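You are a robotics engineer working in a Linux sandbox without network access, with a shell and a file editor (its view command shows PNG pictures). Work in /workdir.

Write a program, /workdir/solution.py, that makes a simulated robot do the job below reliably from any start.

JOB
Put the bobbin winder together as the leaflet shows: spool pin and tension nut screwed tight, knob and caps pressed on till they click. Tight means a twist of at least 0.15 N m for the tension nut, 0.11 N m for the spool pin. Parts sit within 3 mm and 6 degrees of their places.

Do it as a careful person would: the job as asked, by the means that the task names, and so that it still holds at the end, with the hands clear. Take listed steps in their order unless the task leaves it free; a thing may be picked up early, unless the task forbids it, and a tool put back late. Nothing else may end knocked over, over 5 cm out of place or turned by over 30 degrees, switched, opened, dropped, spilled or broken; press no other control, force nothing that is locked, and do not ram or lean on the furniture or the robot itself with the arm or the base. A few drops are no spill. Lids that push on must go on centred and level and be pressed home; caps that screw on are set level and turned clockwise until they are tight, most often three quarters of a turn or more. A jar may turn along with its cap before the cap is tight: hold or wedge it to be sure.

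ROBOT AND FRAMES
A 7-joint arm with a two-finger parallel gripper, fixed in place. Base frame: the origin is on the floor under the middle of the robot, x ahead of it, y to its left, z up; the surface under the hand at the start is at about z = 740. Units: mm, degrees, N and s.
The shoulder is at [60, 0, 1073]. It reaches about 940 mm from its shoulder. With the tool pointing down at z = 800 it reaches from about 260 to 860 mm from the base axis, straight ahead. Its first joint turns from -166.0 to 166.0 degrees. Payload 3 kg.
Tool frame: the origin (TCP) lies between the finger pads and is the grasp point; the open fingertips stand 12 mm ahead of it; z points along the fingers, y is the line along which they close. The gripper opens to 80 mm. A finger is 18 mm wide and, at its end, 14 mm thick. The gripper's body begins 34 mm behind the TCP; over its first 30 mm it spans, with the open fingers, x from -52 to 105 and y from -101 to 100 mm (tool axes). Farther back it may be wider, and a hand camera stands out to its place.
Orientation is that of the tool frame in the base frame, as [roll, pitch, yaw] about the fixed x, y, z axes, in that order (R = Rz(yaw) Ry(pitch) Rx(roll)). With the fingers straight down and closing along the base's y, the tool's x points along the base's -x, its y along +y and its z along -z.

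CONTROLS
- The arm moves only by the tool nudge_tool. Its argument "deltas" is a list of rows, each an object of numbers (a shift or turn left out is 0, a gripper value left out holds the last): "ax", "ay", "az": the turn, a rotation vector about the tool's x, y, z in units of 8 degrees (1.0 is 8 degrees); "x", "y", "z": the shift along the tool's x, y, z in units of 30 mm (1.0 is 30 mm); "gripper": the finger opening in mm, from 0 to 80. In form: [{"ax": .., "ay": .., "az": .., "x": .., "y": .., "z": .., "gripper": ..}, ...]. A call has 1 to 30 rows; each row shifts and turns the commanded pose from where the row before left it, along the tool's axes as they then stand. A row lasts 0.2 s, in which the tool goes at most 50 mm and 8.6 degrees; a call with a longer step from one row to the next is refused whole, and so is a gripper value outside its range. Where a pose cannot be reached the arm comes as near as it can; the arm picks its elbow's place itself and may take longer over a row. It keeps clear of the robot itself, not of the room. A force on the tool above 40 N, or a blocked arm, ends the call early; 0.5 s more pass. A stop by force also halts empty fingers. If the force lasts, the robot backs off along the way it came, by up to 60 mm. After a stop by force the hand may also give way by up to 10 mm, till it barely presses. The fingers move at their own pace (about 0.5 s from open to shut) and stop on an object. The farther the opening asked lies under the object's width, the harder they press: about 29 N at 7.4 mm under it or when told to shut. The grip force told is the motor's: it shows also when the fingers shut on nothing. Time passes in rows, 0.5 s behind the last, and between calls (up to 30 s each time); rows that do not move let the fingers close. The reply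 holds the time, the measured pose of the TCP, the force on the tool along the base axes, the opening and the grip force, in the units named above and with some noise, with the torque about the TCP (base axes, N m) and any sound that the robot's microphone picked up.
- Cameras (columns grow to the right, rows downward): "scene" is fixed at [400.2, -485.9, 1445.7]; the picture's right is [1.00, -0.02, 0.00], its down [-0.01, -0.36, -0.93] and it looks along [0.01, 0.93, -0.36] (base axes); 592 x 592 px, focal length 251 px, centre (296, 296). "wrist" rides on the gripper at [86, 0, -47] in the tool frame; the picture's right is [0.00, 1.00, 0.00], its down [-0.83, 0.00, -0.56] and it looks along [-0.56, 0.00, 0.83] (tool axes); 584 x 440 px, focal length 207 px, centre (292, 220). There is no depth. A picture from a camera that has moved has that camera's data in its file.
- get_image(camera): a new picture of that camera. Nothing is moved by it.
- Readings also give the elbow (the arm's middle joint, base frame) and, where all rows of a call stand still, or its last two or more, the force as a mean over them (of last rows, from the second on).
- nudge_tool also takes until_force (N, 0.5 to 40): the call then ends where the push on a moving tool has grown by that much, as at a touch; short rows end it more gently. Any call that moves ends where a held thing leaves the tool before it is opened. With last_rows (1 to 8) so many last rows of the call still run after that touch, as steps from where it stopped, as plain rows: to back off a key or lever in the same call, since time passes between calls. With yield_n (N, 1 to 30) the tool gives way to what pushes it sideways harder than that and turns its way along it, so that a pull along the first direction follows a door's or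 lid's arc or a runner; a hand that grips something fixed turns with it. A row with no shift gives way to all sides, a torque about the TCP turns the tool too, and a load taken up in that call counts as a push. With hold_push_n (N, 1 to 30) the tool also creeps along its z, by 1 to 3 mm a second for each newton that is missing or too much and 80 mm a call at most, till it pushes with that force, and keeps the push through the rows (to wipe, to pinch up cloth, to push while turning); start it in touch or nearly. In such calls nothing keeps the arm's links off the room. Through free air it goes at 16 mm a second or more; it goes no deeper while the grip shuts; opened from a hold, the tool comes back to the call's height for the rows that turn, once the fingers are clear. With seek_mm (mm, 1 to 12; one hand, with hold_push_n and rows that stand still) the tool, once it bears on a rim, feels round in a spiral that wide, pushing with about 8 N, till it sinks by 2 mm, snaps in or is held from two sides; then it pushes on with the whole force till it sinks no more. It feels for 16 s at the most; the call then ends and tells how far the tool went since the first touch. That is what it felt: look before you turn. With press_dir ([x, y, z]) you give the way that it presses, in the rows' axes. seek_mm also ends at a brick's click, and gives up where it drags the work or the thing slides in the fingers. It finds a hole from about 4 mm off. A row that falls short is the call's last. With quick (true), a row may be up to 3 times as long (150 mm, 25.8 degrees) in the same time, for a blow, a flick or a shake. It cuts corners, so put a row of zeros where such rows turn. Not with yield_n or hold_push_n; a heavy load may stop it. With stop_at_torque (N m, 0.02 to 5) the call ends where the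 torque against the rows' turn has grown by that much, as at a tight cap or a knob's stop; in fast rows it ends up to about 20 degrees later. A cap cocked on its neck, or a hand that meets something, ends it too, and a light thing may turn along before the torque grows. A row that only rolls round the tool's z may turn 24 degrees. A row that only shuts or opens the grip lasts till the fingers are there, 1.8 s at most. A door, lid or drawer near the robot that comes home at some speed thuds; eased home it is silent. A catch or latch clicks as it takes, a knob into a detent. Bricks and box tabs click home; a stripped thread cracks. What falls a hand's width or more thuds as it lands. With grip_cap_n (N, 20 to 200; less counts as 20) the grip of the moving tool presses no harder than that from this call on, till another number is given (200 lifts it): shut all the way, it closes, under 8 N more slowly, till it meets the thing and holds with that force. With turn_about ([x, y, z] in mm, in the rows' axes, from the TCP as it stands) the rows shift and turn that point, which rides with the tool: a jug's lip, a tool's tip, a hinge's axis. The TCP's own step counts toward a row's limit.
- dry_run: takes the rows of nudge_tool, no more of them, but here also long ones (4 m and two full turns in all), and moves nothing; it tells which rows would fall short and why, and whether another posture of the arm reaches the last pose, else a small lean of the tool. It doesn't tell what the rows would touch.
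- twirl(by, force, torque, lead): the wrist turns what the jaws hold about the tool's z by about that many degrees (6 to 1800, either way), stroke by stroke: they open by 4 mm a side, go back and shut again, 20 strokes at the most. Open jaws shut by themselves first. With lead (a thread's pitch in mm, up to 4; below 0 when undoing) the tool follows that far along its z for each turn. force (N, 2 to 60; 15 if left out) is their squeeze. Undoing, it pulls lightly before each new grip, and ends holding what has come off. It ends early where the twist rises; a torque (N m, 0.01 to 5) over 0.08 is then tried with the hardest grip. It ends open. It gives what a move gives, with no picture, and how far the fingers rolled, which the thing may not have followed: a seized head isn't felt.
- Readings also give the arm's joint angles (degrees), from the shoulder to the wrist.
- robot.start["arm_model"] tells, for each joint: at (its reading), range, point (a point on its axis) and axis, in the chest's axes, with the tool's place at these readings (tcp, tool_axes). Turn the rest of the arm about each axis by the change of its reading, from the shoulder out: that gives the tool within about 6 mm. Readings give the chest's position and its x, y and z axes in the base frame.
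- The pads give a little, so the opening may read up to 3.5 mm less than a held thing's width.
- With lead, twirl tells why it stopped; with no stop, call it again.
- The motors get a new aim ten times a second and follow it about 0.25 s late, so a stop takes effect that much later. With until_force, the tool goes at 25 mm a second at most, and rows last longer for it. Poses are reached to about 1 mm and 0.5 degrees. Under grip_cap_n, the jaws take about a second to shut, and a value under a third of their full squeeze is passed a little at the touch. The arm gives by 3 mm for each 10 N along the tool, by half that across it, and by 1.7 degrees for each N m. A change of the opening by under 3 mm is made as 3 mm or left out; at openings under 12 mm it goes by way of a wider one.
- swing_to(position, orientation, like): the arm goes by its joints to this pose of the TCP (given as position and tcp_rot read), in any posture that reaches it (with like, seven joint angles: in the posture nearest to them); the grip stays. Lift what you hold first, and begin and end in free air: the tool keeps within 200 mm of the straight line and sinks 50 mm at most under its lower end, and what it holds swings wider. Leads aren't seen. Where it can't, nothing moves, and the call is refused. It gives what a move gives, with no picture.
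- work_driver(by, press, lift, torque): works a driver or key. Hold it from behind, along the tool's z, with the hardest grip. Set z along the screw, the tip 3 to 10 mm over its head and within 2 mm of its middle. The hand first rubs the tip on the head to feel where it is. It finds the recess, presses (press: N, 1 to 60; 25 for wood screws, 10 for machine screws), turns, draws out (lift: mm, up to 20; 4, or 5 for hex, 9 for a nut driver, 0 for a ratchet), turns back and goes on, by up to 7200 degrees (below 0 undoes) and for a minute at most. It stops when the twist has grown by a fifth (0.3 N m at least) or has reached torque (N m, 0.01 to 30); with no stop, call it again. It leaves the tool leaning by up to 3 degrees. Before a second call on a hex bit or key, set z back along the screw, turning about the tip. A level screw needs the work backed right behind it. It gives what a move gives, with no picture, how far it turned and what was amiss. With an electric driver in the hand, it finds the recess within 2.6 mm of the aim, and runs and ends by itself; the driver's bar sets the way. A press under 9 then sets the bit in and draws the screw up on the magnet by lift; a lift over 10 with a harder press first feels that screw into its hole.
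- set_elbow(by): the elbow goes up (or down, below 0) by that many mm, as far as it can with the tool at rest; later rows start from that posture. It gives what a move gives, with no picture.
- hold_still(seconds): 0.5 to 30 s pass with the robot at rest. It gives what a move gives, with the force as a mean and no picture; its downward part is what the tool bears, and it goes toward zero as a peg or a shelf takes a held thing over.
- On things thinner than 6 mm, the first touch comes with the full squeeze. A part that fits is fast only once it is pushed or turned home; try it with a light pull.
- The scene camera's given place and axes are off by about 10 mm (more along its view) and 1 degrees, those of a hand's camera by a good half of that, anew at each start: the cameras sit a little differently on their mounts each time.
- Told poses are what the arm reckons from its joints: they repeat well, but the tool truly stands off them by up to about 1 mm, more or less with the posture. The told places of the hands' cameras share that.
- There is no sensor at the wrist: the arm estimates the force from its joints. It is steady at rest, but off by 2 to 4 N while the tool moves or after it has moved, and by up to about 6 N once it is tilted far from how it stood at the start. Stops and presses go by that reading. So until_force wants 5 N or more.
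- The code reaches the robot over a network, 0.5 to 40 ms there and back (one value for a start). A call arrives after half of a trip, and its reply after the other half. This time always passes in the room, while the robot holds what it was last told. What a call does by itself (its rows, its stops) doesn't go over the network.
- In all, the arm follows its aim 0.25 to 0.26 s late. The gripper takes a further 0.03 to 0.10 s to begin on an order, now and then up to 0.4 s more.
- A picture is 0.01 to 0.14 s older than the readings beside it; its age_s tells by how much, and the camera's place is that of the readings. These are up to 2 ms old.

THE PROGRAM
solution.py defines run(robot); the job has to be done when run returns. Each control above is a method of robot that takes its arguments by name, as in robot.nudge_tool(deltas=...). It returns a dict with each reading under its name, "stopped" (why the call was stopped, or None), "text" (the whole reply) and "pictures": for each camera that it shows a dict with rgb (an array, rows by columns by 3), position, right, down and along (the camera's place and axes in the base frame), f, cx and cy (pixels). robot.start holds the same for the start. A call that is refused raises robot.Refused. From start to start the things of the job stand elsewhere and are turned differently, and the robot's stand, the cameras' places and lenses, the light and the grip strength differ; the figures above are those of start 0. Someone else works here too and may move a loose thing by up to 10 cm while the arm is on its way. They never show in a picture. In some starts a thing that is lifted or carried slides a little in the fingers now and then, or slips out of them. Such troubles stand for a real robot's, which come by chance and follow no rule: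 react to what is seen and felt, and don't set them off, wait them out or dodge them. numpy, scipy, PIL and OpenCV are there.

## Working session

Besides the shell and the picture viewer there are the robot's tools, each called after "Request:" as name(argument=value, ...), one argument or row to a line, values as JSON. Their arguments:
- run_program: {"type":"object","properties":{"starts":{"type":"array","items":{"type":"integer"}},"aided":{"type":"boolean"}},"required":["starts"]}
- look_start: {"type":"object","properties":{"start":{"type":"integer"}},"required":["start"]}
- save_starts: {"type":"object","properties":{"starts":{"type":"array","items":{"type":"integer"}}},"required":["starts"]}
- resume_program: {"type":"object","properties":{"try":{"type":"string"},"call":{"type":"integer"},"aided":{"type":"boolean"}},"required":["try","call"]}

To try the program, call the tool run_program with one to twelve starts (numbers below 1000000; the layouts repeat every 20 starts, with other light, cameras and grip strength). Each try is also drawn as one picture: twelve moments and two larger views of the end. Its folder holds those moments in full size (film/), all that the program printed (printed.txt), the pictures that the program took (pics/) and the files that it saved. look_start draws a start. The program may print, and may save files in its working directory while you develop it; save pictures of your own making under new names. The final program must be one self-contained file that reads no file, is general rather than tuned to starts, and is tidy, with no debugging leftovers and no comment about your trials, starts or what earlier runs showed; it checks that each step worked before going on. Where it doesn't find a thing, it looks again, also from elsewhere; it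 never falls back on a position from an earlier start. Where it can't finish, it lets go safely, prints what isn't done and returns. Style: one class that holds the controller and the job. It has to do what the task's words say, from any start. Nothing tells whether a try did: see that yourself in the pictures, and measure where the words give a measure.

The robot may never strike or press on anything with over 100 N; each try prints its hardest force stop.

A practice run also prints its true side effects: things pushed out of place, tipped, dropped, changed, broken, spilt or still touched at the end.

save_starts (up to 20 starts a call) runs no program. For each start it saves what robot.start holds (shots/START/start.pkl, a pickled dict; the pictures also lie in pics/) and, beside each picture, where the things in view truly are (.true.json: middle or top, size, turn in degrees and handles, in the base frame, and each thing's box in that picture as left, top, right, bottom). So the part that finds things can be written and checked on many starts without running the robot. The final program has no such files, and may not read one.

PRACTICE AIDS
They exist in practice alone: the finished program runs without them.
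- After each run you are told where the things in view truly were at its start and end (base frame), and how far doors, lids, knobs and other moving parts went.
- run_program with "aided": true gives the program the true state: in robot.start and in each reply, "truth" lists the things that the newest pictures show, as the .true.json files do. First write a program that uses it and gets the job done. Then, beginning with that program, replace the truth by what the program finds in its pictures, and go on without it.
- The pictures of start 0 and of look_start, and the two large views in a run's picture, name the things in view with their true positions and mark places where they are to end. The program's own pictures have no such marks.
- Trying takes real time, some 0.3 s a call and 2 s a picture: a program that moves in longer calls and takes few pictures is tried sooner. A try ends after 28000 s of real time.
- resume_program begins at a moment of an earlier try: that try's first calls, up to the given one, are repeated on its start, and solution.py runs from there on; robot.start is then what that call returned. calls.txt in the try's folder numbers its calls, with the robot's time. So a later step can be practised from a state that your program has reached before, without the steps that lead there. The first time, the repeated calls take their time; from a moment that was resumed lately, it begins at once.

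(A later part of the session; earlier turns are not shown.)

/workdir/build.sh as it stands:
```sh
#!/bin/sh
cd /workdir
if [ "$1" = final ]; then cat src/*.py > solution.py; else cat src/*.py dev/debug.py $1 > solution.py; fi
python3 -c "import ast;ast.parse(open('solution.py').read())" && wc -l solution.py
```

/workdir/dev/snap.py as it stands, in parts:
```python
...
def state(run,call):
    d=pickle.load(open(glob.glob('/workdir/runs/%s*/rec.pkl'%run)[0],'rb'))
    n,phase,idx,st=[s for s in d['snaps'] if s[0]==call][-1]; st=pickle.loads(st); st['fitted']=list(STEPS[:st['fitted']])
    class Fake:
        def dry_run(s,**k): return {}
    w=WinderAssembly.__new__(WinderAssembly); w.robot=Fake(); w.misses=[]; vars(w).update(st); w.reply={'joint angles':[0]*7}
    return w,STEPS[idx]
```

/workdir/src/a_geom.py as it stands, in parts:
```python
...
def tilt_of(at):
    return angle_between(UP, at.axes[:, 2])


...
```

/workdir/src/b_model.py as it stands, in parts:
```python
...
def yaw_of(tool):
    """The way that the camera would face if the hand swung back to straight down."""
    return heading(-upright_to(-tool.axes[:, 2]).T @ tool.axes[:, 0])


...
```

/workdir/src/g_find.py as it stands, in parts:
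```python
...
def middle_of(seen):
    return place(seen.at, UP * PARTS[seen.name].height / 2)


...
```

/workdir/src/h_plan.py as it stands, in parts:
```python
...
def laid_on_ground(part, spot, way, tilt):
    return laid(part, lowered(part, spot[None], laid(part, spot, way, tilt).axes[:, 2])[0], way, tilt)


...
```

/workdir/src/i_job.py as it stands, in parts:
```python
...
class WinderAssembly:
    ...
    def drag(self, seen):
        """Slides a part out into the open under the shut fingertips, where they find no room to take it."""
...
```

```bash
cd /workdir; sed -n 1,370p src/i_job.py
```

```text
# ---------------------------------------------------------------------------- the controller and the job

ATTEMPTS = 8
WRIST_MIDDLE = -45.0
WRIST_TO_TCP = 210.0
FOREARM_LEAN = 32.0
FOREARM_LEAN_BY_WRIST = vec(0.102, 0.115, -62.5)  # per mm from the base, per mm of height, and an offset
STILL = {"x": 0.0}
CALIBRATION_POSES = (((0, 110, 200), 90, 22), ((-90, 110, 185), 40, 10), ((-50, 125, 215), 0, 0),
                     ((0, 100, 235), 90, -20), ((50, 125, 215), 180, 0), ((90, 110, 185), 140, 10),
                     ((0, 110, 160), 90, 0), ((60, -10, 150), 90, 0), ((-60, -10, 150), 90, 0))
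SURVEY_SPOTS = ((-120, 45), (-240, 45), (-240, -85), (-120, -85), (0, -85), (120, -85), (240, -85), (240, 45),
                (120, 45), (0, 45))


class WinderAssembly:
    """Finds the kit and its parts, and fits them one by one. A RuntimeError is a mishap worth another attempt."""

    def __init__(self, robot):
        self.robot = robot
        self.kit = pose((0, 0, 0))  # the kit frame in the robot's frame; all other poses are in the kit frame
        self.plate = pose((0, 0, 0))
        self.crank = 0.0  # the wheel's turn on the plate
        self.loose, self.fitted = [], []  # sightings of parts; steps whose parts are on their posts
        self.mistakes = []  # sightings that a closer look has shown to be false
        self.held = self.taken_from = self.wood = None
        self.least_width = 0.0  # under this opening, the held part is gone
        self.clarity = 1.0  # the support that a true fit of the plate has with this camera
        self.clicked = False
        self.note(robot.start)
        view = make_view(robot.start["pictures"]["wrist"], self.kit)
        self.mount = np.r_[(view.eye - self.tool.origin) @ view.axes, 0, 0, 0]

    # ---- moving

    def note(self, reply):
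        self.reply, self.width = reply, reply["width"]
        axes = Rotation.from_euler("xyz", reply["tcp_rot"], degrees=True).as_matrix()
        self.tool = relative(self.kit, pose(reply["position"], axes))
        for sound in str(reply.get("heard")).split(", "):
            self.clicked = sound in ("snap", "click") or self.clicked and sound != "pop"
        return reply["stopped"]

    def rows(self, way, pace, turn_pace=8.0):
        """Rows for nudge_tool that lead through the poses in straight lines."""
        rows, last = [], self.tool
        for goal in way:
            start, leg = last, relative(last, goal)
            count = int(max(np.linalg.norm(leg.origin) / pace, np.linalg.norm(spin_of(leg.axes)) / turn_pace)) + 1
            for share in np.arange(1, count + 1) / count:
                at = toward(start, goal, share)
                row, last = relative(last, at), at
                rows.append(dict(zip(("x", "y", "z", "ax", "ay", "az"),
                                     np.r_[row.origin / 30, spin_of(row.axes) / 8].tolist())))
        return rows

    def nudge(self, rows, **options):
        """Runs rows, and tells why they were stopped if they were."""
        for first in range(0, len(rows), 30):
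            stopped = self.note(self.robot.nudge_tool(deltas=rows[first:first + 30], **options))
            if self.held and self.width < self.least_width:
                raise RuntimeError(f"the {self.held.name} has slipped in the fingers")
            if stopped:
                return stopped

    def glide(self, *way, pace=40):
        """Moves through free air."""
        stopped = self.nudge(self.rows(way, pace) + [STILL] * 2)
        error = relative(self.tool, way[-1])
        if stopped or np.linalg.norm(error.origin) > 10 or np.linalg.norm(spin_of(error.axes)) > 5:
            raise RuntimeError(f"the arm fell short of its aim ({stopped or 'out of reach'})")

    def feel(self, goal, force=7, pace=1.0):
        """Moves to a pose unless something is in the way, and tells whether it got there."""
        for _ in range(5):
            before = self.tool.origin
            if not self.nudge(self.rows([goal], pace), until_force=force):
                return True
            if np.linalg.norm(self.tool.origin - before) < 0.7:
                break
        return False

    def settle(self, goal):
        """Takes out what is left of the error at a pose."""
        for _ in range(4):
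            error = relative(self.tool, goal)
            if abs(error.origin).max() < 0.45 and abs(spin_of(error.axes)).max() < 0.4:
                return
            self.glide(compose(self.tool, pose(error.origin * 0.7, error.axes)))

    def grip(self, width):
        if abs(self.width - width) > 1.5:
            self.note(self.robot.nudge_tool(deltas=[{"gripper": float(width)}, STILL]))

    def bearing(self, tool):
        """The direction in which a tool pose lies from the robot."""
        return heading(tool.origin - inverse(self.kit).origin)

    def wrist_cost(self, tool):
        """Grows steeply toward the ends of the last joint's turn, both at a pose and with the hand swung down,
        and as the wrist bends back toward its stop."""
        forearm = hand_axes(self.bearing(tool), FOREARM_LEAN)[:, 2] @ tool.axes
        turns = vec(heading(forearm * (-1, 1, 1)), self.bearing(tool) - yaw_of(tool))
        off_middle = abs(wrap(turns - WRIST_MIDDLE)).max()
        wrist = tool.origin - WRIST_TO_TCP * tool.axes[:, 2]
        outward = (wrist - inverse(self.kit).origin) * (1, 1, 0)
        forearm_lean = FOREARM_LEAN_BY_WRIST @ (np.linalg.norm(outward), wrist[2], 1)
        bent_back = 90 - angle_between(tool.axes[:, 2], unit(outward)) - forearm_lean
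        return 0.1 * (off_middle / 150) ** 2 + (max(off_middle - 135, 0) / 20) ** 2 + (max(bent_back - 13, 0) / 7) ** 2

    def crossing(self, goal, height, count=12):
        """Poses from over the tool to over goal, no lower than height, turning the way that the wrist allows."""
        ends = []
        for tool, about in ((self.tool, -self.reply["joint angles"][6]), (goal, -WRIST_MIDDLE)):
            about += self.bearing(tool)
            swing = spin_of(upright_to(-tool.axes[:, 2]))
            ends.append(np.r_[tool.origin[:2], max(tool.origin[2], height), about + wrap(yaw_of(tool) - about), swing])
        return [pose(p[:3], spun(p[4:]) @ hand_axes(p[3])) for p in np.linspace(*ends, count)]

    def free_crossing(self, goal):
        """The lowest crossing that keeps the hand, and what it holds, clear of everything."""
        boxes, things = self.boxes(), self.obstacles()
        for height in range(60, 260, 15):
            way = self.crossing(goal, height, 24)
            if all(hand_room(tool, boxes, things).min() > 12 for tool in way):
                break
        return way

    def unwind(self):
        """Swings the arm back into its usual posture, high over the work."""
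        self.nudge(self.rows([raised(self.tool, 250 - self.tool.origin[2])], 20))
        goal = compose(self.kit, pose((0, -30, 330), hand_axes(90)))
        self.note(self.robot.swing_to(position=goal.origin.tolist(),
                                      orientation=Rotation.from_matrix(goal.axes).as_euler("xyz", True).tolist(),
                                      like=[heading(goal.origin), 0, 0, 120, 0, 55, 0]))

    def travel(self, goal):
        """Goes to a pose. A wrist that has turned over gets stuck on the way, and is unwound first."""
        try:
            self.cross_to(goal)
        except RuntimeError:
            if self.reply["stopped"] or abs(self.reply["joint angles"][4]) < 90:
                raise
            self.unwind()
            self.cross_to(goal)

    def cross_to(self, goal):
        """Goes up, across and down to a pose. The elbow drifts as the hand turns, and is raised again on the way."""
        way = self.free_crossing(goal)
        for leg in (way[:1], way[2::3], [goal]):
            move = relative(self.tool, leg[-1])
            if np.linalg.norm(move.origin) + np.linalg.norm(spin_of(move.axes)) > 1.5:
                self.glide(*leg, pace=30 if self.held else 45)
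            _, shoulder, upper_arm = self.reply["joint angles"][:3]
            if leg[-1] is way[-1] and abs(upper_arm) > 25 and shoulder > 15:
                self.note(self.robot.set_elbow(by=200))

    def first_in_reach(self, options, limit=np.inf):
        """Of (cost, tool poses, ...) options under a limit, the cheapest whose poses the arm reaches from above."""
        refused = []
        for option in sorted((option for option in options if option[0] < limit), key=lambda option: option[0]):
            turns = np.array([tool.axes for tool in option[1]])
            if all(abs(turns - other).max() > 0.12 for other in refused):
                ways = [self.crossing(tool, 130, 6) + [tool] for tool in option[1]]
                if not any("would fall short" in self.robot.dry_run(deltas=self.rows(way, 400, 90)) for way in ways):
                    return option
                refused.append(turns)

    def best_of(self, options):
        option = self.first_in_reach(options)
        if not option:
            raise RuntimeError("there is no room for the hand")
        return option[1:]

    # ---- what stands where

    def seat_of(self, step):
        """The pose on the plate in which a step's part ends."""
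        wheel = pose(AXLE.at, turn(UP, self.crank))
        foot = place(wheel, CRANK_PIN.at * (1, 1, 0)) if step.post is CRANK_PIN else step.post.at
        return pose(foot + UP * step.seat, wheel.axes)

    def over_seat(self, step, height):
        """The pose of a step's part on its post, with its bottom at a height over the plate."""
        return raised(compose(self.plate, self.seat_of(step)), height - step.seat)

    def solids(self):
        """The posts and the fitted parts, as they stand on the plate."""
        stack = [(step.part, self.seat_of(step).origin) for step in self.fitted]
        stack += [(CRANK_PIN, place(self.seat_of(WHEEL), CRANK_PIN.at))] * bool(self.fitted)
        return [*POSTS, *(shape(*solid.profile, at=at) for solid, at in stack)]

    def fitted_parts(self):
        return [thing(step.name, self.over_seat(step, step.seat)) for step in self.fitted]

    def obstacles(self, but=None):
        """Points on the posts and on the parts that are not in the hand."""
        parts = self.fitted_parts() + [seen for seen in self.loose if seen is not but]
        return np.concatenate([place(self.plate, POST_SKINS), *map(points_of, parts)])

    def boxes(self):
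        """The hand as it is now, with what it holds."""
        if not self.held:
            return hand_boxes(self.width)
        points = points_of(self.held)
        return np.r_[hand_boxes(self.width), [[points.min(0), points.max(0)]]]

    # ---- looking

    def look(self):
        picture = self.robot.get_image(camera="wrist")["pictures"]["wrist"]
        view = make_view(picture, self.kit, self.tool, self.width)
        apply_mount(view, self.mount)
        view.clear = clear_of_hand(view, 2)
        if self.held:
            blot(view.clear, view, place(self.tool, points_of(self.held)))
        return view

    def look_at(self, point, yaw, sideways):
        """A near view of a point from as low as there is room, with the camera so far to the side of it."""
        boxes, things, options = self.boxes(), self.obstacles(), []
        for swing in (0, 30, -30, 60, -60, 120, -120):
            axes = hand_axes(yaw + swing)
            for height in range(35, 160, 10):
                tool = pose(point + UP * height + axes[:, 0] * (sideways - CAMERA[0]), axes)
                if hand_room(tool, boxes, things).min() > 14:
                    options.append((height / 100 + abs(swing) / 200 + self.wrist_cost(tool), [tool]))
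                    break
        self.travel(self.best_of(options)[0][0])
        return self.look()

    def adopt_frame(self, kit):
        self.kit = kit
        self.note(self.reply)

    def find_kit(self):
        """Finds the plate roughly: in the first pictures, or else by looking about from above."""
        robot_frame = pose((0, 0, 0))
        views = [make_view(picture, robot_frame) for picture in self.robot.start["pictures"].values()]
        score, kit = max(map(match_plate, views), key=lambda match: match[0])
        self.glide(raised(self.tool, max(BOARD_Z + 350 - self.tool.origin[2], 1)))
        lookouts = [pose(turn(UP, way) @ (500, 0, BOARD_Z), turn(UP, way - 90)) for way in (50, 15, 85, -20, -55)]
        for guess in [kit, *lookouts] if score > 0.25 else lookouts:
            self.adopt_frame(guess)
            self.glide(*self.crossing(pose((0, 0, 350), hand_axes(90)), 0))
            score, kit = match_plate(make_view(self.robot.get_image(camera="wrist")["pictures"]["wrist"], robot_frame))
            if score > 0.5:
                return self.adopt_frame(kit)
        raise RuntimeError("the winder's base plate is nowhere to be seen")

    def calibrate(self):
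        """Learns the wrist camera's mount from views of the leaflet, and then the exact kit frame."""
        views = []
        for lift in (0, 25, 50):
            for at, yaw, lean in CALIBRATION_POSES:
                self.glide(pose(at + UP * lift, hand_axes(yaw, lean)))
                views.append(self.look())
            self.mount, error = calibrate_mount(views, self.mount)
            plate, support = fit_plate(POSTS, self.plate, views)
            if error < 0.2 and support > 0.35:
                self.wood, self.clarity = wood_colour(views), support
                return self.adopt_frame(compose(self.kit, pose(plate.origin, turn(UP, heading(plate.axes[:, 0])))))
        raise RuntimeError("the views of the leaflet and the plate do not agree")

    def find_plate_again(self):
        """The board slides more easily than the plate does on it: moves the kit frame along with the plate."""
        views = []
        for spot in ((-30, -40, 150), (-30, 45, 150)):
            self.travel(pose(spot, hand_axes(90)))
            views.append(self.look())
        self.follow_plate(views, reach=35)
        twist = heading(self.plate.axes[:, 0])
        move = pose(self.plate.origin * (1, 1, 0), turn(UP, twist - np.clip(twist, -1.5, 1.5)))
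        self.plate = relative(move, self.plate)
        self.adopt_frame(compose(self.kit, move))

    def survey(self, attempt=0):
        """Finds the loose parts, from other places at each further attempt."""
        yaw, shift = ((90, (0, 0)), (60, (-25, 20)), (120, (25, -15)), (150, (-30, 10)))[attempt % 4]
        views = []
        for spot in SURVEY_SPOTS:
            self.travel(pose((*np.add(spot, shift), 150), hand_axes(yaw)))
            views.append(self.look())
            describe(views[-1], self.wood)
            hide_known(views[-1], self.fitted_parts())
            for post in POSTS:
                blot(views[-1].open, views[-1], place(self.plate, skin(post)))
        self.loose = find_parts([step.name for step in STEPS[len(self.fitted):]], views, self.loose, self.mistakes[-3:])

    def follow_plate(self, views, reach=7):
        """Keeps track of the plate, which is free to slide, and of the wheel's turn on it."""
        plate, support = fit_plate(self.solids(), self.plate, views, 0.6 * self.clarity, reach)
        if support < 0.4 * self.clarity or np.linalg.norm(plate.origin - self.plate.origin) > 2 * reach:
            raise RuntimeError("the plate is not where it was")
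        self.plate = plate
        if self.fitted:
            handle = KNOB.part if KNOB in self.fitted else CRANK_PIN
            wheel, support = find_crank(self.over_seat(WHEEL, WHEEL.seat), handle, views, (0, 8, -8, 16, -16))
            if support > 0.4:
                self.crank = heading(within(self.plate, place(wheel, CRANK_PIN.at)) - AXLE.at)

    def follow_held(self, view):
        """Keeps track of the held part, which may slide in the fingers."""
        near = SimpleNamespace(**vars(view) | {"clear": clear_of_hand(view, 0)})
        guess = compose(self.tool, self.held.at)
        at, support = fit_outline(outline_of([PARTS[self.held.name]]), guess, [near], within(guess, self.tool.origin),
                                  (3, 1, 3, 0.3, 5, 0.01), (6, 4, 3, 2, 1.5, 1.25, 1.25), frame=self.tool.axes)
        if support > 0.5 and np.linalg.norm(at.origin - guess.origin) > 2:
            self.held.at = relative(self.tool, at)

    def gap_under(self, step):
        """How far a step's part stands over its seat, by near views; None if they do not show it on its post."""
        self.grip(80)
        top = place(self.over_seat(step, step.seat), UP * step.part.height)
        views = [self.look_at(top, yaw_of(self.tool), 86)]
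        views.append(self.look_at(top - UP * 20, yaw_of(self.tool), 125))
        self.follow_plate(views)
        fits = [refit(thing(step.name, self.over_seat(step, height)), views, (1, 1, 2, 1, 1, 0.01))
                for height in np.arange(step.seat, step.rest + 4, 3)]
        best = max(fits, key=lambda fit: fit.score)
        gap = best.at.origin[2] - self.over_seat(step, step.seat).origin[2]
        return gap if best.score > 0.5 * self.clarity and gap > -1.7 else None

    # ---- fetching a part and putting it on its post

    def cost_of(self, tool, width, things):
        return way_in_cost(tool, width, things) + self.wrist_cost(tool)

    def seatings(self, step, held, things):
        """(cost, [tool pose]) options for bringing a part, held like that, down on its post."""
        target = self.over_seat(step, step.rest + (3 if abs(held.axes[2, 2]) < 0.98 else 1))
        tools = [compose(pose(target.origin, target.axes @ turn(UP, spin)), inverse(held))
                 for spin in ((0,) if step.part.extras else range(0, 360, 10))]
        options = [(self.cost_of(tool, step.part.girth + 10, things), [tool]) for tool in tools]
        shut = hand_boxes(step.part.girth - 1)
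        return [(cost if cost < np.inf and hand_room(way[0], shut, things)[1] > 0.5 else np.inf, way)
                for cost, way in options]

    def grasps(self, seen, holds_of, but=None):
        """(cost, [tool pose], part pose, opening) options for taking a part, cheapest first."""
        holds = [(*hold, at) for at in readings(seen) for hold in holds_of(PARTS[seen.name], at)]
        things, options, least = self.obstacles(but), [], np.inf
        for cost, tool, gripped, span, at in sorted(holds, key=lambda hold: hold[0]):
            if cost > least + 1.2:
                break
            for play, extra in ((12, 0), (7, 0.3)):
                total = cost + extra + self.cost_of(tool, span + play, things)
                if total < np.inf and (gripped is at or slides_free(seen.name, at, gripped, self.obstacles(seen))):
                    options.append((total, [tool], gripped, span + play))
                    least = min(least, total)
        return sorted(options, key=lambda option: option[0])

    def with_seating(self, seen, options):
        """(cost, [tool pose], part pose, ...) options, each with the cost added of going on to the part's post."""
        step = next(step for step in STEPS[len(self.fitted):] if step.name == seen.name)
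        things, costs, whole = self.obstacles(but=seen), {}, []
        for cost, way, at, *rest in options:
            held = relative(way[0], at)
            kind = tuple(np.round(np.r_[held.axes[:, 2] * 30, held.origin[2] / 6])) + (cost,) * len(step.part.extras)
            if kind not in costs:
                costs[kind] = min(option[0] for option in self.seatings(step, held, things))
            whole.append((cost + costs[kind], way, at, *rest))
        return whole

    def better_spots(self, seen, rest):
        """(cost, pose) of the places on the board where a part, let go in that pose to settle at the tilt rest,
        is then easiest to take."""
        part, things, tilt = PARTS[seen.name], self.obstacles(but=seen), tilt_of(seen.at)
```

```bash
cd /workdir; sed -n 370,700p src/i_job.py; cat dev/debug.py dev/drops.py dev/snap.py dev/mkresume.py dev/ed.py
```

```text
        part, things, tilt = PARTS[seen.name], self.obstacles(but=seen), tilt_of(seen.at)
        release, options = rest + 18 * (tilt > rest + 45), []
        for spot, way in product(open_spots(things, 6), range(0, 360, 30)):
            at, dropped = laid_on_ground(part, spot, way, rest), laid_on_ground(part, spot, way, release)
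            holds = holds_across(part, at, (rest - 42, rest - 26)) if rest else holds_from_above(part, at)[::4]
            options += [(cost + self.cost_of(tool, span + 12, things), [tool], at, dropped)
                        for cost, tool, _, span in holds]
        options = [option for option in options if option[0] < np.inf]
        spots = {}
        for (cost, *_), (whole, *_, dropped) in zip(options, self.with_seating(seen, options)):
            spots.setdefault(id(dropped), []).append((min(whole, cost + 5), dropped))
        return sorted((min(spot, key=lambda way: way[0]) for spot in spots.values()), key=lambda spot: spot[0])[:20]

    def ways_to_better_spot(self, seen):
        """Grasps with a second tool pose that lays a part down, or stands it up, where it is easier to take."""
        things, tilt, options = self.obstacles(but=seen), tilt_of(seen.at), []
        rest = rest_of(seen)
        spots = self.better_spots(seen, rest)
        if rest and tilt < 135:
            spots += [(cost + 2, target) for cost, target in self.better_spots(seen, 0)]
        for (cost, way, at, width), (later, target) in product(self.grasps(seen, holds_for_moving)[:40], spots):
            tool = compose(target, relative(at, way[0]))
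            if tilt_of(tool) > 115:
                options.append((cost + later + self.cost_of(raised(tool, 1), width, things), way + [tool], at, width))
        return options

    def measure(self, seen):
        """Puts a loose part's exact pose, from near views, in the place of its rough one."""
        others, views = [other for other in self.loose if other is not seen] + self.fitted_parts(), []
        self.grip(80)
        for swing, sideways in ((None, 15), (0, 86), (80, 86)):
            top = np.r_[middle_of(seen)[:2], points_of(seen)[:, 2].max()]
            views.append(self.look_at(top, 90 if swing is None else yaw_of(self.tool) + swing, sideways))
            if len(views) > 1:
                exact = measure_part(seen, views, others, self.wood)
                if not exact:
                    self.mistakes.append(seen)
                    raise RuntimeError(f"the {seen.name} is not where it was")
                seen.at = exact.at
                if refit(seen, views[-1:], (0.1,) * 6).score < exact.score / 2:
                    del views[0]  # the part may have moved between the pictures
                elif tilt_of(seen.at) < 0.5:
                    break
        if PARTS[seen.name].extras:
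            seen.at = find_crank(seen.at, CRANK_PIN, views, range(0, 360, 8))[0]

    def take(self, seen, way, at, width):
        """Grips a part, which then has the pose at, with the tool at the way's first pose, and lifts it."""
        part, tool = PARTS[seen.name], way[0]
        by_touch = part.band[1] < 3
        near = withdrawn(tool, max(points_of(seen)[:, 2].max() + 18 - tool.origin[2], 15))
        self.grip(width)
        self.travel(near)
        self.settle(near)
        self.feel(withdrawn(tool, 4), pace=2.5)
        self.feel(raised(tool, -2.5 if by_touch else 0), 6, 0.5)
        if self.tool.origin[2] > tool.origin[2] + 2.5:
            raise RuntimeError(f"something is in the way of the {seen.name}")
        self.grip(0)
        self.least_width = part.girth * 0.8 - 1
        if not self.least_width < self.width < width - 3:
            self.mistakes += [seen] * bool(seen.score < 0.45)
            raise RuntimeError(f"the fingers have missed the {seen.name}")
        error = relative(self.tool, tool)
        error = pose(error.origin * (1, 0, not by_touch), spun(spin_of(error.axes) * (0, 1, 0)))
        self.loose = [other for other in self.loose if other is not seen]
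        self.held, self.taken_from = thing(seen.name, compose(error, relative(tool, at))), self.tool
        self.glide(withdrawn(self.tool, 20), pace=10)

    def set_down(self, tool):
        """Lowers the held part till it touches, with the tool at about that pose, and lets go of it."""
        self.travel(withdrawn(tool, 25))
        self.feel(withdrawn(tool, 4), pace=2.5)
        self.feel(raised(tool, -1.5), 6, 0.5)
        self.loose.append(thing(self.held.name, compose(self.tool, self.held.at)))
        self.let_go()

    def make_room(self, seen):
        """Moves the neighbour that is in a part's way, or else the fallen part itself; tells whether it could."""
        def cost_without(other):
            return min((option[0] for option in self.grasps(seen, holds_for_moving, other)), default=np.inf)

        near = [other for other in self.loose if other is not seen and 10 < PARTS[other.name].height
                and np.linalg.norm(middle_of(other) - middle_of(seen)) < 130]
        bar = cost_without(None) - 1
        for other in [other for other in near if cost_without(other) < bar] + [seen] * bool(tilt_of(seen.at) > 25):
            if other is not seen:
                self.measure(other)
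            option = self.first_in_reach(self.ways_to_better_spot(other))
            if option:
                self.take(other, *option[1:])
                self.set_down(option[1][1])
                return True
        return False

    def drag(self, seen):
        """Slides a part out into the open under the shut fingertips, where they find no room to take it."""
        part, things, options = PARTS[seen.name], self.obstacles(but=seen), []
        starts = sorted(((cost + self.cost_of(tool, 0, things), tool) for cost, tool in fingertips_on(seen)),
                        key=lambda start: start[0])
        for later, shift in slides(seen, things)[:24]:
            at = laid_on_ground(part, middle_of(seen) + shift, heading(seen.at.axes[:, 2]), rest_of(seen))
            later += min([5] + [grasp[0] for grasp in self.grasps(thing(seen.name, at), holds_for_moving, seen)])
            for cost, tool in starts[:12]:
                way = [shifted(tool, shift * share) for share in np.linspace(0, 1, 7)]
                options.append((later + max(cost, *(self.cost_of(at, 0, things) for at in way[1:])), way[::6], shift))
        (tool, _), shift = self.best_of(options)
        self.grip(0)
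        self.travel(raised(tool, 20))
        self.feel(raised(tool, -4), 6)
        self.nudge(self.rows([shifted(self.tool, shift)], 3.5), hold_push_n=7, press_dir=(-self.tool.axes[2]).tolist())
        self.nudge(self.rows([raised(self.tool, 35)], 15))
        seen.at = shifted(seen.at, shift)

    def fetch(self, step):
        """Takes up the step's part in a way that suits its post, after making room for that if need be."""
        for bearable in (3, 3.5, 4, 5, 6, np.inf):
            sightings = [seen for seen in self.loose if seen.name == step.name]
            if not sightings:
                raise RuntimeError(f"the {step.name} is not to be seen")
            seen = max(sightings, key=lambda seen: seen.score)
            self.measure(seen)
            ways = self.with_seating(seen, self.grasps(seen, holds_for_post))
            option = self.first_in_reach(ways, bearable)
            if option or not self.make_room(seen):
                option = option or self.first_in_reach(ways, max(bearable, 6))
                if option:
                    return self.take(seen, *option[1:])
                self.drag(seen)
        raise RuntimeError("there is no room for the hand")

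    def let_go(self):
        """Opens the fingers a little and draws them up and off."""
        self.held = None
        self.grip(min(self.width + 11, 80))
        self.nudge(self.rows([withdrawn(self.tool, 35)], 15))

    def insert(self, step):
        """Slides the held part down its post and lets go of it."""
        tool = self.best_of(self.seatings(step, self.held.at, self.obstacles()))[0][0]
        upright = compose(tool, self.held.at).axes

        def carrying(height):
            return compose(pose(self.over_seat(step, height).origin, upright), inverse(self.held.at))

        def height():
            return place(self.tool, self.held.at.origin)[2] - self.over_seat(step, 0).origin[2]

        views = [self.look_at(self.over_seat(step, step.entry).origin, yaw_of(tool), 15)]
        self.travel(carrying(step.entry + 16))
        views.append(self.look())
        self.follow_plate(views)
        self.follow_held(views[-1])
        self.fitted.append(step)
        entered = step.entry - min((step.entry - step.rest) / 2, 5)
        if self.feel(carrying(step.entry + 3), pace=2):
            self.settle(carrying(step.entry + 3))
            self.feel(carrying(step.rest - 1.5))
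        if height() > entered:
            self.nudge([STILL] * 5, hold_push_n=8, seek_mm=4, press_dir=(-self.tool.axes[2]).tolist())
            self.feel(raised(self.tool, min(step.rest - 1.5 - height(), -1)))
        if height() > entered:
            self.fitted.pop()
            raise RuntimeError(f"the {step.name} does not go on its post")
        self.let_go()

    def put_on(self, step):
        """Gets a part onto its post and sees that it is there."""
        if step not in self.fitted:
            self.fetch(step)
            self.insert(step)
        if self.gap_under(step) is None:
            self.fitted.pop()
            raise RuntimeError(f"the {step.name} is not on its post")

    def free_hand(self):
        """Puts back what is still in the fingers, and opens them."""
        if self.held and self.width > 2:
            self.least_width = 2
            self.set_down(self.taken_from)
        else:
            self.let_go()
        self.grip(80)

    def take_stock(self, step, attempt):
        """Finds everything again after a mishap. A part that falls over its post may well land on it."""
        self.find_plate_again()
        if step not in self.fitted and self.gap_under(step) is not None:
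            self.fitted.append(step)
        self.survey(attempt)

    # ---- making a part fast

    def go_over(self, point, width, lean=0.0, sweep=(0,), yaws=range(0, 360, 10)):
        """Brings the TCP down to a point on the assembly, with room to turn through the sweep; gives its poses."""
        things, options = self.obstacles(), []
        for yaw in yaws:
            way = [pose(point, hand_axes(yaw + swing, lean)) for swing in sweep]
            cost = max(self.cost_of(tool, width, things) for tool in way)
            options.append((cost + abs(wrap(yaw - yaw_of(self.tool))) / 2000, way))
        way = self.best_of(options)[0]
        self.grip(width)
        self.travel(raised(way[0], 30))
        self.settle(raised(way[0], 30))
        if not self.feel(way[0], pace=2.5):
            raise RuntimeError("something is in the way of the fingers")
        self.settle(way[0])
        return way

    def align(self, step):
        """The wheel turns freely: brings its crank back in line with the plate by shutting the fingers on it there."""
        if abs(self.crank) > 2.5:
            height = KNOB.part.grip if KNOB in self.fitted else FINGERTIP + 3
            self.go_over(place(self.plate, AXLE.at + CRANK_PIN.at + UP * (step.seat + height)), 56,
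                         yaws=(0, 180, 15, -15, 165, 195))
            self.grip(0)
            self.let_go()
            self.crank = 0.0
            if self.gap_under(step) is None or abs(self.crank) > 4:
                raise RuntimeError("the crank does not point along the plate")

    def press(self, step):
        """Presses a part with the shut fingertips till it has clicked and is down."""
        home = place(self.over_seat(step, step.seat), UP * (step.part.height + FINGERTIP))
        tool = self.go_over(home + UP * 6, 0)[0]
        for force in (28, 34, 40):
            self.nudge(self.rows([raised(tool, -34)], 1.2), until_force=force)
            gap = self.tool.origin[2] - home[2]
            self.glide(tool, pace=5)
            if self.clicked and gap < 1.5:
                break
        self.glide(raised(self.tool, 25), pace=15)
        if gap > (2.8 if self.clicked else 1.0):
            raise RuntimeError(f"the {step.name} has not clicked home")

    def run_down(self, step, force, torque):
        """Twirls a part down its thread till it stops with about that twist."""
        gap = self.gap_under(step)
        start = self.over_seat(step, step.rest if gap is None else step.seat + gap)
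        self.go_over(place(start, UP * step.part.grip), step.part.girth + 12)
        for _ in range(7):
            stopped = self.note(self.robot.twirl(by=900, force=force, torque=torque, lead=1.0))
            if stopped:
                break
        self.glide(raised(self.tool, 45), pace=15)
        gap = self.gap_under(step)
        if not stopped or gap is None or gap > 1.5:
            raise RuntimeError(f"the {step.name} is not screwed down")
        return stopped

    def screw_by_rim(self, step):
        if "torque asked for" not in self.run_down(step, 20, 0.25):
            raise RuntimeError(f"the fingers slip on the {step.name}")

    def screw_by_shaft(self, step):
        """The thin shaft slips in the pads before it is tight, so the last of the turn is given at the knurl."""
        self.run_down(step, 25, 0.07)
        way = self.go_over(place(self.over_seat(step, step.seat), UP * 16.5), 36, -47, (0, -14, -28))
        self.grip(0)
        stopped = self.nudge(self.rows(way[2:], 5, 1.5), stop_at_torque=0.15)
        if wrap(yaw_of(self.tool) - yaw_of(way[1])) > 1:  # the torque is told only roughly: half the turn is the least
            self.nudge(self.rows(way[1:2], 5, 1.5))
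        self.let_go()
        if not stopped:
            raise RuntimeError(f"the {step.name} has not come tight")

    # ---- the job

    def persist(self, action, step, take_stock=False):
        """Tries an action till it works, freeing the hand after each mishap."""
        for attempt in range(ATTEMPTS):
            try:
                if attempt:
                    self.free_hand()
                if attempt and take_stock:
                    self.take_stock(step, attempt)
                return action(step)
            except (RuntimeError, self.robot.Refused) as mishap:
                print(f"{step.name}: {mishap}")
        raise RuntimeError(f"no way was found to fit the {step.name}")

    def carry_out(self, step):
        finishes = {"press": self.press, "screw by the rim": self.screw_by_rim,
                    "screw by the shaft": self.screw_by_shaft}
        self.clicked, self.mistakes = False, []
        self.persist(self.put_on, step, take_stock=True)
        if step.finish:
            self.persist(finishes[step.finish], step)
        self.persist(self.align, WHEEL)

    def retire(self):
        """Takes the hand clear of the work, empty."""
        try:
            self.free_hand()
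            self.travel(pose((0, -60, 220), hand_axes(90)))
        except (RuntimeError, self.robot.Refused):
            self.let_go()

    def assemble(self):
        to_do = list(STEPS)
        try:
            self.find_kit()
            self.calibrate()
            self.survey()
            while to_do:
                self.carry_out(to_do[0])
                to_do.pop(0)
            self.persist(self.gap_under, KNOB)
            self.persist(self.align, WHEEL)
            print("The bobbin winder is assembled.")
        except (RuntimeError, self.robot.Refused) as failure:
            print(f"Stopped: {failure}. Not done: {', '.join(step.name for step in to_do) or 'the last check'}.")
        self.retire()


def run(robot):
    WinderAssembly(robot).assemble()


# ---- practice-only logging
import pickle as _pk, time as _t, traceback as _tb
np.set_printoptions(precision=2,suppress=True,linewidth=220)
_T0=_t.time(); _L=open('log.txt','w'); _V=[]; _S=SimpleNamespace(n=0,w=None,stack=[],truth={},snaps=[])
def log(*a): print(*a,file=_L,flush=True)
def _p(p): return '%s yaw %.0f lean %.0f'%(p.origin,yaw_of(p),180-tilt_of(p))
class _R:
    def __init__(s,r): s.r=r; s.start=r.start; s.Refused=r.Refused
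    def __getattr__(s,name):
        def f(**k):
            o=getattr(s.r,name)(**k); _S.n+=1; w=_S.w
            if name=='dry_run':
                if 'would fall short' in o: log('    dry',o['text'][:150])
            elif name=='get_image':
                for t in o.get('truth') or []: _S.truth.setdefault(t['name'],{})[0]=t
                _S.last=o.get('truth')
            else:
                x={a:b for a,b in o.items() if a not in('stopped','text','clock','position','tcp_rot','contact_force','wrist_torque','width','gripper_force','joint angles','elbow','pictures','truth','chest position','chest axes',"joints allow a turn about the tool's z of",'mean force','stops so far') and not a.startswith('stopped in')}
                kk={a:b for a,b in k.items() if a not in('deltas','press_dir')}
                g=k.get('deltas',[{}])[0].get('gripper')
                if kk or x or o['stopped'] or g is not None: log('    #%d t%.0f'%(_S.n,o['clock']),name[:5],kk or '','' if g is None else 'g%.0f'%g,within(w.kit,o['position']),'F',o['contact_force'],'Tz',o['wrist_torque'][2],'w',o['width'],(o['stopped'] or '').replace('the force on the tool changed by as much as was asked','F').split(';')[0][:70],x or '')
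            return o
        return f
def _wrap(name,show=None,pre=None):
    f=getattr(WinderAssembly,name)
    def g(s,*a,**k):
        _S.stack.append(name); t=_t.process_time()
        if pre: pre(s,*a,**k)
        try: r=f(s,*a,**k)
        except Exception as e:
            if len(_S.stack)==1 or not hasattr(e,'seen'): log('!! #%d'%_S.n,name,repr(e)); e.seen=1
            raise
        finally: _S.stack.pop()
        if show: show(s,r,_t.process_time()-t,*a,**k)
        return r
    setattr(WinderAssembly,name,g)
def _fn(name,show):
    f=globals()[name]
    def g(*a,**k):
        r=f(*a,**k); show(r,*a,**k); return r
    globals()[name]=g
def _look(s,v,t):
    v.n=_S.n; _V.append(dict(n=_S.n,tag='/'.join(_S.stack),step=getattr(_S,'step',''),rgb=v.rgb.astype(np.uint8),f=v.f,centre=v.centre,tool=v.tool,width=v.width,eye=v.eye,axes=v.axes,told_axes=v.told_axes,clear=v.clear,held=s.held and thing(s.held.name,s.held.at),plate=s.plate,crank=s.crank,fitted=len(s.fitted),truth=_S.last,kit=s.kit,loose=[thing(x.name,x.at,x.score) for x in s.loose]))
def _head(s,step,*a):
    if _S.stack[-1]=='align' and abs(s.crank)<=2.5: return
    _S.step=step.name; log('==',_S.stack[-1],step.name,'#%d t%.0f real %.0f'%(_S.n,s.reply['clock'],_t.time()-_T0))
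    _S.snaps.append((_S.n,_S.stack[-1],[x is _S.cur for x in STEPS].index(True),_pk.dumps({k:(len(v) if k=='fitted' else v) for k,v in vars(s).items() if k not in('robot','reply')})))
    _dump()
def _dump():
    w=_S.w
    _pk.dump(dict(views=_V,kit=w.kit,wood=w.wood,snaps=_S.snaps),open('rec.pkl','wb')) if getattr(_S,'final',0) else None
_co=WinderAssembly.carry_out
def _carry(s,step): _S.cur=step; _co(s,step)
WinderAssembly.carry_out=_carry
_wrap('look',_look)
for _n in('put_on','align','press','screw_by_rim','screw_by_shaft','take_stock'): _wrap(_n,pre=_head)
_wrap('unwind',lambda s,r,t:log('  unwound',s.reply['joint angles']),pre=lambda s:log('  unwind',_p(s.tool),s.reply['joint angles']))
for _n in('measure','fetch','insert','run_down','find_kit'): _wrap(_n)
_wrap('calibrate',lambda s,r,t:log('kit',s.kit.origin,heading(s.kit.axes[:,0]),'mount',s.mount,'q %.2f'%_S.pq,'#%d'%_S.n))
_wrap('survey',lambda s,r,t,*a:log('survey #%d'%_S.n,'; '.join('%s %.0f,%.0f t%.0f %.2f'%(x.name.split()[-1],*middle_of(x)[:2],tilt_of(x.at),x.score) for x in s.loose)))
_wrap('take',pre=lambda s,seen,way,at,wd:log('  grasp',seen.name,_p(way[0]),'in part',within(at,way[0].origin),'open %.0f'%wd,'room',hand_room(way[0],hand_boxes(wd),s.obstacles())))
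_wrap('drag',pre=lambda s,seen:log('  drag',seen.name,middle_of(seen)),show=lambda s,r,t,seen:log('  dragged to',middle_of(seen)))
_wrap('find_plate_again',lambda s,r,t:log('  kit',s.kit.origin,heading(s.kit.axes[:,0])))
_wrap('set_down',pre=lambda s,tool:log('  set down',_p(tool)))
_wrap('with_seating',lambda s,r,t,*a:log('  direct cost %.2f (%.0fs)'%(min([o[0] for o in r],default=np.inf),t)))
_wrap('ways_to_better_spot',lambda s,r,t,*a:log('  move cost %.2f (%.0fs)'%(min([o[0] for o in r],default=np.inf),t)))
_wrap('settle',lambda s,r,t,g:log('    settled',g.origin-s.tool.origin,_p(g),'q',*[round(q) for q in s.reply['joint angles']]))
_wrap('follow_plate',lambda s,r,t,v,**k:log('  plate',s.plate.origin,'%.2f crank %.1f q %.2f (%.0fs)'%(heading(s.plate.axes[:,0]),s.crank,_S.pq,t)))
_fn('fit_plate',lambda r,*a:setattr(_S,'pq',r[1]))
_wrap('gap_under',lambda s,r,t,step:log('  gap',r and round(r,2),'q',_S.q[-2:]))
def _pre_held(s,v): _S.h=s.held.at
_wrap('follow_held',lambda s,r,t,v:log('  held',_S.h.origin,'fit',within(s.tool,_S.fit.origin),'tilt %.1f'%angle_between(_S.h.axes[:,2],_S.fit.axes[:,2]@s.tool.axes),'q',_S.q[-1],'ADOPTED' if s.held.at is not _S.h else ''),pre=_pre_held)
_wrap('let_go',pre=lambda s:s.held and log('  bottom at %.1f'%(place(s.tool,s.held.at.origin)[2]-PLATE)))
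def _fit(r,*a,**k): _S.fit=r[0]; _S.qs=(getattr(_S,'qs',[])+[round(float(r[1]),2)])[-6:]; _S.q=_S.qs
_fn('fit_outline',_fit)
_fn('measure_part',lambda r,seen,*a:log('  measured',r and (r.at.origin,'tilt %.1f head %.0f q %.2f'%(tilt_of(r.at),heading(r.at.axes[:,2]),r.score),'moved',middle_of(r)-middle_of(seen))))
def run(robot):
    w=_S.w=WinderAssembly.__new__(WinderAssembly)
    try:
        if 'RESUME' in globals(): RESUME(w,_R(robot))
        else: w.__init__(_R(robot)); w.assemble()
    except Exception: log(_tb.format_exc()); print(_tb.format_exc()[-600:])
    finally:
        log('end #%d t%.0f'%(_S.n,w.reply['clock']))
        _S.final=1; _dump()

# ---- practice-only: the fingers are opened on the way, so that a part falls
_D=SimpleNamespace(at=None,rng=None,done=set())
_take=WinderAssembly.take
def _take2(s,seen,*a):
    if _D.rng is None: _D.rng=np.random.default_rng(int(abs(s.kit.origin[0])*1e4))
    key=(len(s.fitted),seen.name); _D.at=None
    _D.want=_D.rng.random()<(0.1 if key in _D.done else 0.45)
    if _D.want: _D.done.add(key)
    _take(s,seen,*a)
    if _D.want: _D.at=s.reply['clock']+_D.rng.uniform(0.3,8)
WinderAssembly.take=_take2
_nudge=WinderAssembly.nudge
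def _nudge2(s,rows,**o):
    if s.held and _D.at and not o:
        k=max(int((_D.at-s.reply['clock'])/0.2),0)
        if k<min(len(rows),24):
            rows=[dict(r) for r in rows[:k+2]]+[dict(STILL)]*2+[{'gripper':0.0},dict(STILL)]
            rows[k]['gripper']=float(min(s.width+9,80)); _D.at=None; log('  PRACTICE DROP',s.held.name)
    return _nudge(s,rows,**o)
WinderAssembly.nudge=_nudge2
from lib import *
def state(run,call):
    d=pickle.load(open(glob.glob('/workdir/runs/%s*/rec.pkl'%run)[0],'rb'))
    n,phase,idx,st=[s for s in d['snaps'] if s[0]==call][-1]; st=pickle.loads(st); st['fitted']=list(STEPS[:st['fitted']])
    class Fake:
        def dry_run(s,**k): return {}
    w=WinderAssembly.__new__(WinderAssembly); w.robot=Fake(); w.misses=[]; vars(w).update(st); w.reply={'joint angles':[0]*7}
    return w,STEPS[idx]
# usage: mkresume.py run_start call [last step index]
import sys,pickle,base64,subprocess,glob
run,call=sys.argv[1],int(sys.argv[2]); last=int(sys.argv[3]) if len(sys.argv)>3 else 12
d=pickle.load(open(glob.glob('/workdir/runs/%s*/rec.pkl'%run)[0],'rb'))
n,phase,idx,state=[s for s in d['snaps'] if s[0]==call][0]
open('/workdir/dev/_resume.py','w').write('''
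def RESUME(w,robot):
    import base64
    st=_pk.loads(base64.b64decode(%r)); st['fitted']=list(STEPS[:st['fitted']]); w.robot=robot
    w.least_width=0; w.mistakes=[]; w.clarity=0.6; vars(w).update(st); _S.last=None; _S.n=%d; w.note(robot.start)
    phase=%r; i=%d; _S.cur=STEPS[i]
    try:
        if phase in('recover','take_stock'): w.free_hand(); w.take_stock(STEPS[i],1)
        for step in STEPS[i:%d]: w.carry_out(step)
        print('resume done')
    except RuntimeError as e: print('Stopped',e)
    w.retire()
'''%(base64.b64encode(state),call,phase,idx,last+1))
subprocess.run(['/workdir/build.sh','dev/_resume.py'])
M,G,H,J,F,C,R='src/b_model.py','src/g_find.py','src/h_plan.py','src/i_job.py','src/d_fit.py','src/c_calib.py','src/f_room.py'
def sub(p,a,b):
    s=open(p).read(); assert s.count(a)==1,(p,s.count(a),a); open(p,'w').write(s.replace(a,b))
```

```bash
cd /workdir; cat dev/_x.py; cat dev/lib.py | head -60; cat dev/lg.sh; cat dev/drop_report.py; cat dev/tr.py; ls runs | tail -15; df -h /workdir | tail -1
```

```text
from snap import *
w,st=state('021_start138',507); seen=[s for s in w.loose if s.name==st.name][0]; seen.at=laid_on_ground(st.part,middle_of(seen),0,0); print(middle_of(seen))
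things=w.obstacles(but=seen)
S=sorted(((w.cost_of(t,0,things),t) for t in fingertips_on(seen)),key=lambda s:s[0]); print([(round(c,1),round(yaw_of(t)),round(180-tilt_of(t))) for c,t in S[:12]])
print(slides(seen,things)[:12])
import glob,pickle,time,sys,os,json
for f in sorted(glob.glob('/workdir/src/*.py')): exec(open(f).read())
from mont import mont
np.set_printoptions(precision=2,suppress=True,linewidth=200)
def files(): return sorted(glob.glob('/workdir/runs/00[678]*/survey.pkl'),key=lambda f:int(f.split('start')[1].split('/')[0])%20)
def lay(f): return int(f.split('start')[1].split('/')[0])
def load(f):
    d=pickle.load(open(f,'rb')); k=pickle.load(open(f[:-4]+'_kit.pkl','rb')); m=np.load(f[:-4]+'_mount.npy'); V=[]
    for v in d['views']:
        w=make_view(v['pic'],k,relative(k,pose(v['pos'],v['axes'])),v['width']); w.tag=v['tag']; apply_mount(w,m); w.clear=clear_of_hand(w,3); V.append(w)
    return d,V,k
def tele(v,t,half,n=300):
    z=unit(t-v.eye); x=unit(np.cross(z,UP)+1e-6); y=np.cross(z,x); d=np.linalg.norm(t-v.eye)
    g=(np.arange(n)-(n-1)/2)*2*half/n
    im=sample(v.rgb,project(v,t+g[None,:,None]*x+g[:,None,None]*y),cv2.INTER_CUBIC).clip(0,255).astype(np.uint8)[...,::-1].copy()
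    def pr(Q):
        q=(Q-v.eye)@np.array([x,y,z]).T
        return q[...,:2]/q[...,2:]*d*n/2/half+(n-1)/2
    return im,pr
def overlay(v,outline,at,t,half,n=300,sp=None):
    im,pr=tele(v,t,half,n)
    for p in pr(place(at,outline(within(at,v.eye),sp or half/14)[0])):
        if abs(p).max()<2000: cv2.circle(im,(int(p[0]*16),int(p[1]*16)),9,(0,255,0),-1,cv2.LINE_AA,4)
    return im
def truths(d):
    T={}
    for v in d['views']:
        for t in v['truth'] or []: T[(t['name'],tuple(np.round(np.array(t['centre'])/12)) if t['name']=='tension disc' else 0)]=t
    return list(T.values())
def rec0(run):
    d=pickle.load(open(glob.glob('/workdir/runs/%s*/rec.pkl'%run)[0],'rb')); V=[]; k=d['kit']
    for v in d['views']:
        w=make_view(v['pic'],k,relative(k,pose(v['pos'],v['axes'])),v['width']); w.tag=v['tag']; apply_mount(w,d['mount']); w.clear=clear_of_hand(w,2); w.truth=v.get('truth'); V.append(w)
    return d,V
def rec(run):
    f=sorted(glob.glob('/workdir/runs/%s*/rec.pkl'%run))[0]; d=pickle.load(open(f,'rb')); V=[]
    for v in d['views']:
        v=SimpleNamespace(**v); v.rgb=v.rgb.astype(np.float32); V.append(v)
    return d,V
#!/bin/sh
# lg.sh run from to : compact log between call numbers
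awk -v a=$2 -v b=$3 '{ if (match($0,/#[0-9]+/)) n=substr($0,RSTART+1,RLENGTH-1)+0; if (n>=a && n<=b) print }' /workdir/runs/$1*/log.txt | grep -v "settled\|set_e" | sed -E "s/nudge \{'until_force': ([0-9]+)\}/F\1/; s/stopped in row ([0-9]+): F/stop\1/; s/Tz [-0-9.]+//; s/array//g; s/ t[0-9]+ / /; s/RuntimeError//; s/'//g; s/real [0-9]+//" | grep -v "^!! #[0-9]* put_on" | tr -s ' ' | cut -c1-${4:-170}
# for each drop: where it was let go, where it ended (truth, kit frame), what the survey said
from lib import *
import re
TN={'bobbin':'steel bobbin','spool':'orange spool'}
for f in sorted(glob.glob('/workdir/runs/%s*/log.txt'%sys.argv[1])):
    run=f.split('/')[-2]; d=pickle.load(open(f.replace('log.txt','rec.pkl'),'rb')); V=d['views']; L=open(f).read().split('\n')
    for i,l in enumerate(L):
        m=re.match(r"!! #(\d+) (\w+) RuntimeError\('the (.*) has slipped",l)
        if not m or m.group(2)=='put_on': continue
        n,name=int(m.group(1)),m.group(3)
        S=[v for v in V if v['n']>n and 'take_stock' in v['tag']][:12]
        if not S: continue
        T={}
        for v in S:
            for t in v['truth'] or []:
                if t['name']==TN.get(name,name):
                    k=[x for x in t if x in('centre','middle')][0]; c=within(v['kit'],t[k]); T[tuple(np.round(c/15))]=(c,t.get('size'))
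        sv=next((x for x in L[i:] if x.startswith('survey')),'')
        seen=[x for x in sv.split(' ',2)[2].split('; ') if x.startswith(name.split()[-1]+' ')]
        nxt=next((x for x in L[i+2:] if x.startswith('!!') or x.startswith('  gap')),'')
        print(run[-3:],n,'%-14s'%name,'; '.join('%s'%c.round(0) for c,s in list(T.values())[-2:]),'|',*seen,'|',re.sub(r".*Error\('|q \[.*","",nxt)[:40])
from lib import *
d,V=rec(sys.argv[1]); k=d['kit']
for name in sys.argv[2:]:
    last=None
    for v in V:
        T=[t for t in v.truth or [] if name in t['name']]
        if T:
            cur=[(tuple(within(k,t['centre']).round(0).tolist()),t['tilt'],round(wrap(t['yaw']-heading(k.axes[:,0])))) for t in T]
            if last is None or len(cur)!=len(last) or any(np.abs(np.subtract(a[0],b[0])).max()>1.5 or abs(a[1]-b[1])>1 or abs(wrap(a[2]-b[2]))>1.5 for a,b in zip(cur,last)):
                print(name,v.n,v.step,v.tag.split('/')[:3],cur); last=cur
020_start113
020_start118
020_start119
021_start124
021_start126
021_start127
021_start128
021_start129
021_start132
021_start133
021_start134
021_start135
021_start136
021_start137
021_start138
/dev/vda        252G  8.7G   73G  11% /
```

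```bash
cd /workdir; cat > dev/_x.py <<'E'
from snap import *
w,st=state('021_start138',507); seen=[s for s in w.loose if s.name==st.name][0]; seen.at=laid_on_ground(st.part,middle_of(seen),0,0); print(middle_of(seen))
def bo(options):
    o=sorted(options,key=lambda o:o[0])[:5]; print([(round(x[0],2),x[2].round(),round(yaw_of(x[1][0])),round(180-tilt_of(x[1][0]))) for x in o]); raise SystemExit
w.best_of=bo
t=time.time()
try: w.drag(seen)
finally: print(time.time()-t)
E
python3 dev/_x.py; dev/lg.sh 021_start134 0 9999 | grep -n "==\|!!" | head -40;  dev/lg.sh 021_start136 0 9999 | grep -n "==\|!!" | head -30
```

```text
[-63.3  -16.54  21.75]
[(np.float64(1.15), array([-25.,   0.,   0.]), 165, 40), (np.float64(1.25), array([-25.,   0.,   0.]), 150, 40), (np.float64(1.38), array([-25.,   0.,   0.]), 135, 40), (np.float64(1.5), array([-24.,  -6.,   0.]), 165, 40), (np.float64(1.61), array([-24.,  -6.,   0.]), 150, 40)]
6.898996353149414
3:== put_on drive wheel #42 
22:== align drive wheel #79 
30:== put_on hub cap #97 
41:!! #123 insert (the hub cap has slipped in the fingers)
45:== take_stock hub cap #126 
49:== put_on hub cap #153 
64:!! #180 insert (the hub cap does not go on its post)
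71:== take_stock hub cap #188 
75:== put_on hub cap #216 
90:!! #248 insert (the hub cap does not go on its post)
98:== take_stock hub cap #257 
102:== put_on hub cap #283 
117:!! #313 insert (the hub cap does not go on its post)
125:== take_stock hub cap #322 
129:== put_on hub cap #348 
145:!! #381 insert (the hub cap does not go on its post)
152:== take_stock hub cap #389 
156:== put_on hub cap #415 
171:!! #444 insert (the hub cap does not go on its post)
3:== put_on drive wheel #43 
13:!! #67 insert (the drive wheel has slipped in the fingers)
17:== take_stock drive wheel #70 
21:== put_on drive wheel #94 
40:== align drive wheel #133 
48:== put_on hub cap #151 
61:!! #184 insert (the hub cap has slipped in the fingers)
65:== take_stock hub cap #187 
69:== put_on hub cap #214 
83:!! #238 set_down (the hub cap has slipped in the fingers)
87:== take_stock hub cap #241 
91:== put_on hub cap #265 
124:!! #341 insert (the hub cap does not go on its post)
131:== take_stock hub cap #350 
135:== put_on hub cap #377 
151:!! #414 insert (the hub cap does not go on its post)
158:== take_stock hub cap #422 
162:== put_on hub cap #447 
178:!! #489 insert (the hub cap does not go on its post)
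185:== take_stock hub cap #498 
189:== put_on hub cap #525 
205:!! #568 insert (the hub cap does not go on its post)
```

```bash
cd /workdir; python3 dev/mkresume.py 021_start134 126 1; ls runs/021_start134; grep -n "^12[4-8]\|^ *12[4-8]" runs/021_start134/calls.txt | cut -c1-200 | head
```

```text
1822 solution.py
calls.txt
film
film.png
log.txt
pics
printed.txt
rec.pkl
solution.py
124:124 183.1 s nudge_tool
125:125 184.2 s nudge_tool
126:126 185.5 s nudge_tool
127:127 189.4 s nudge_tool
128:128 189.4 s get_image
```

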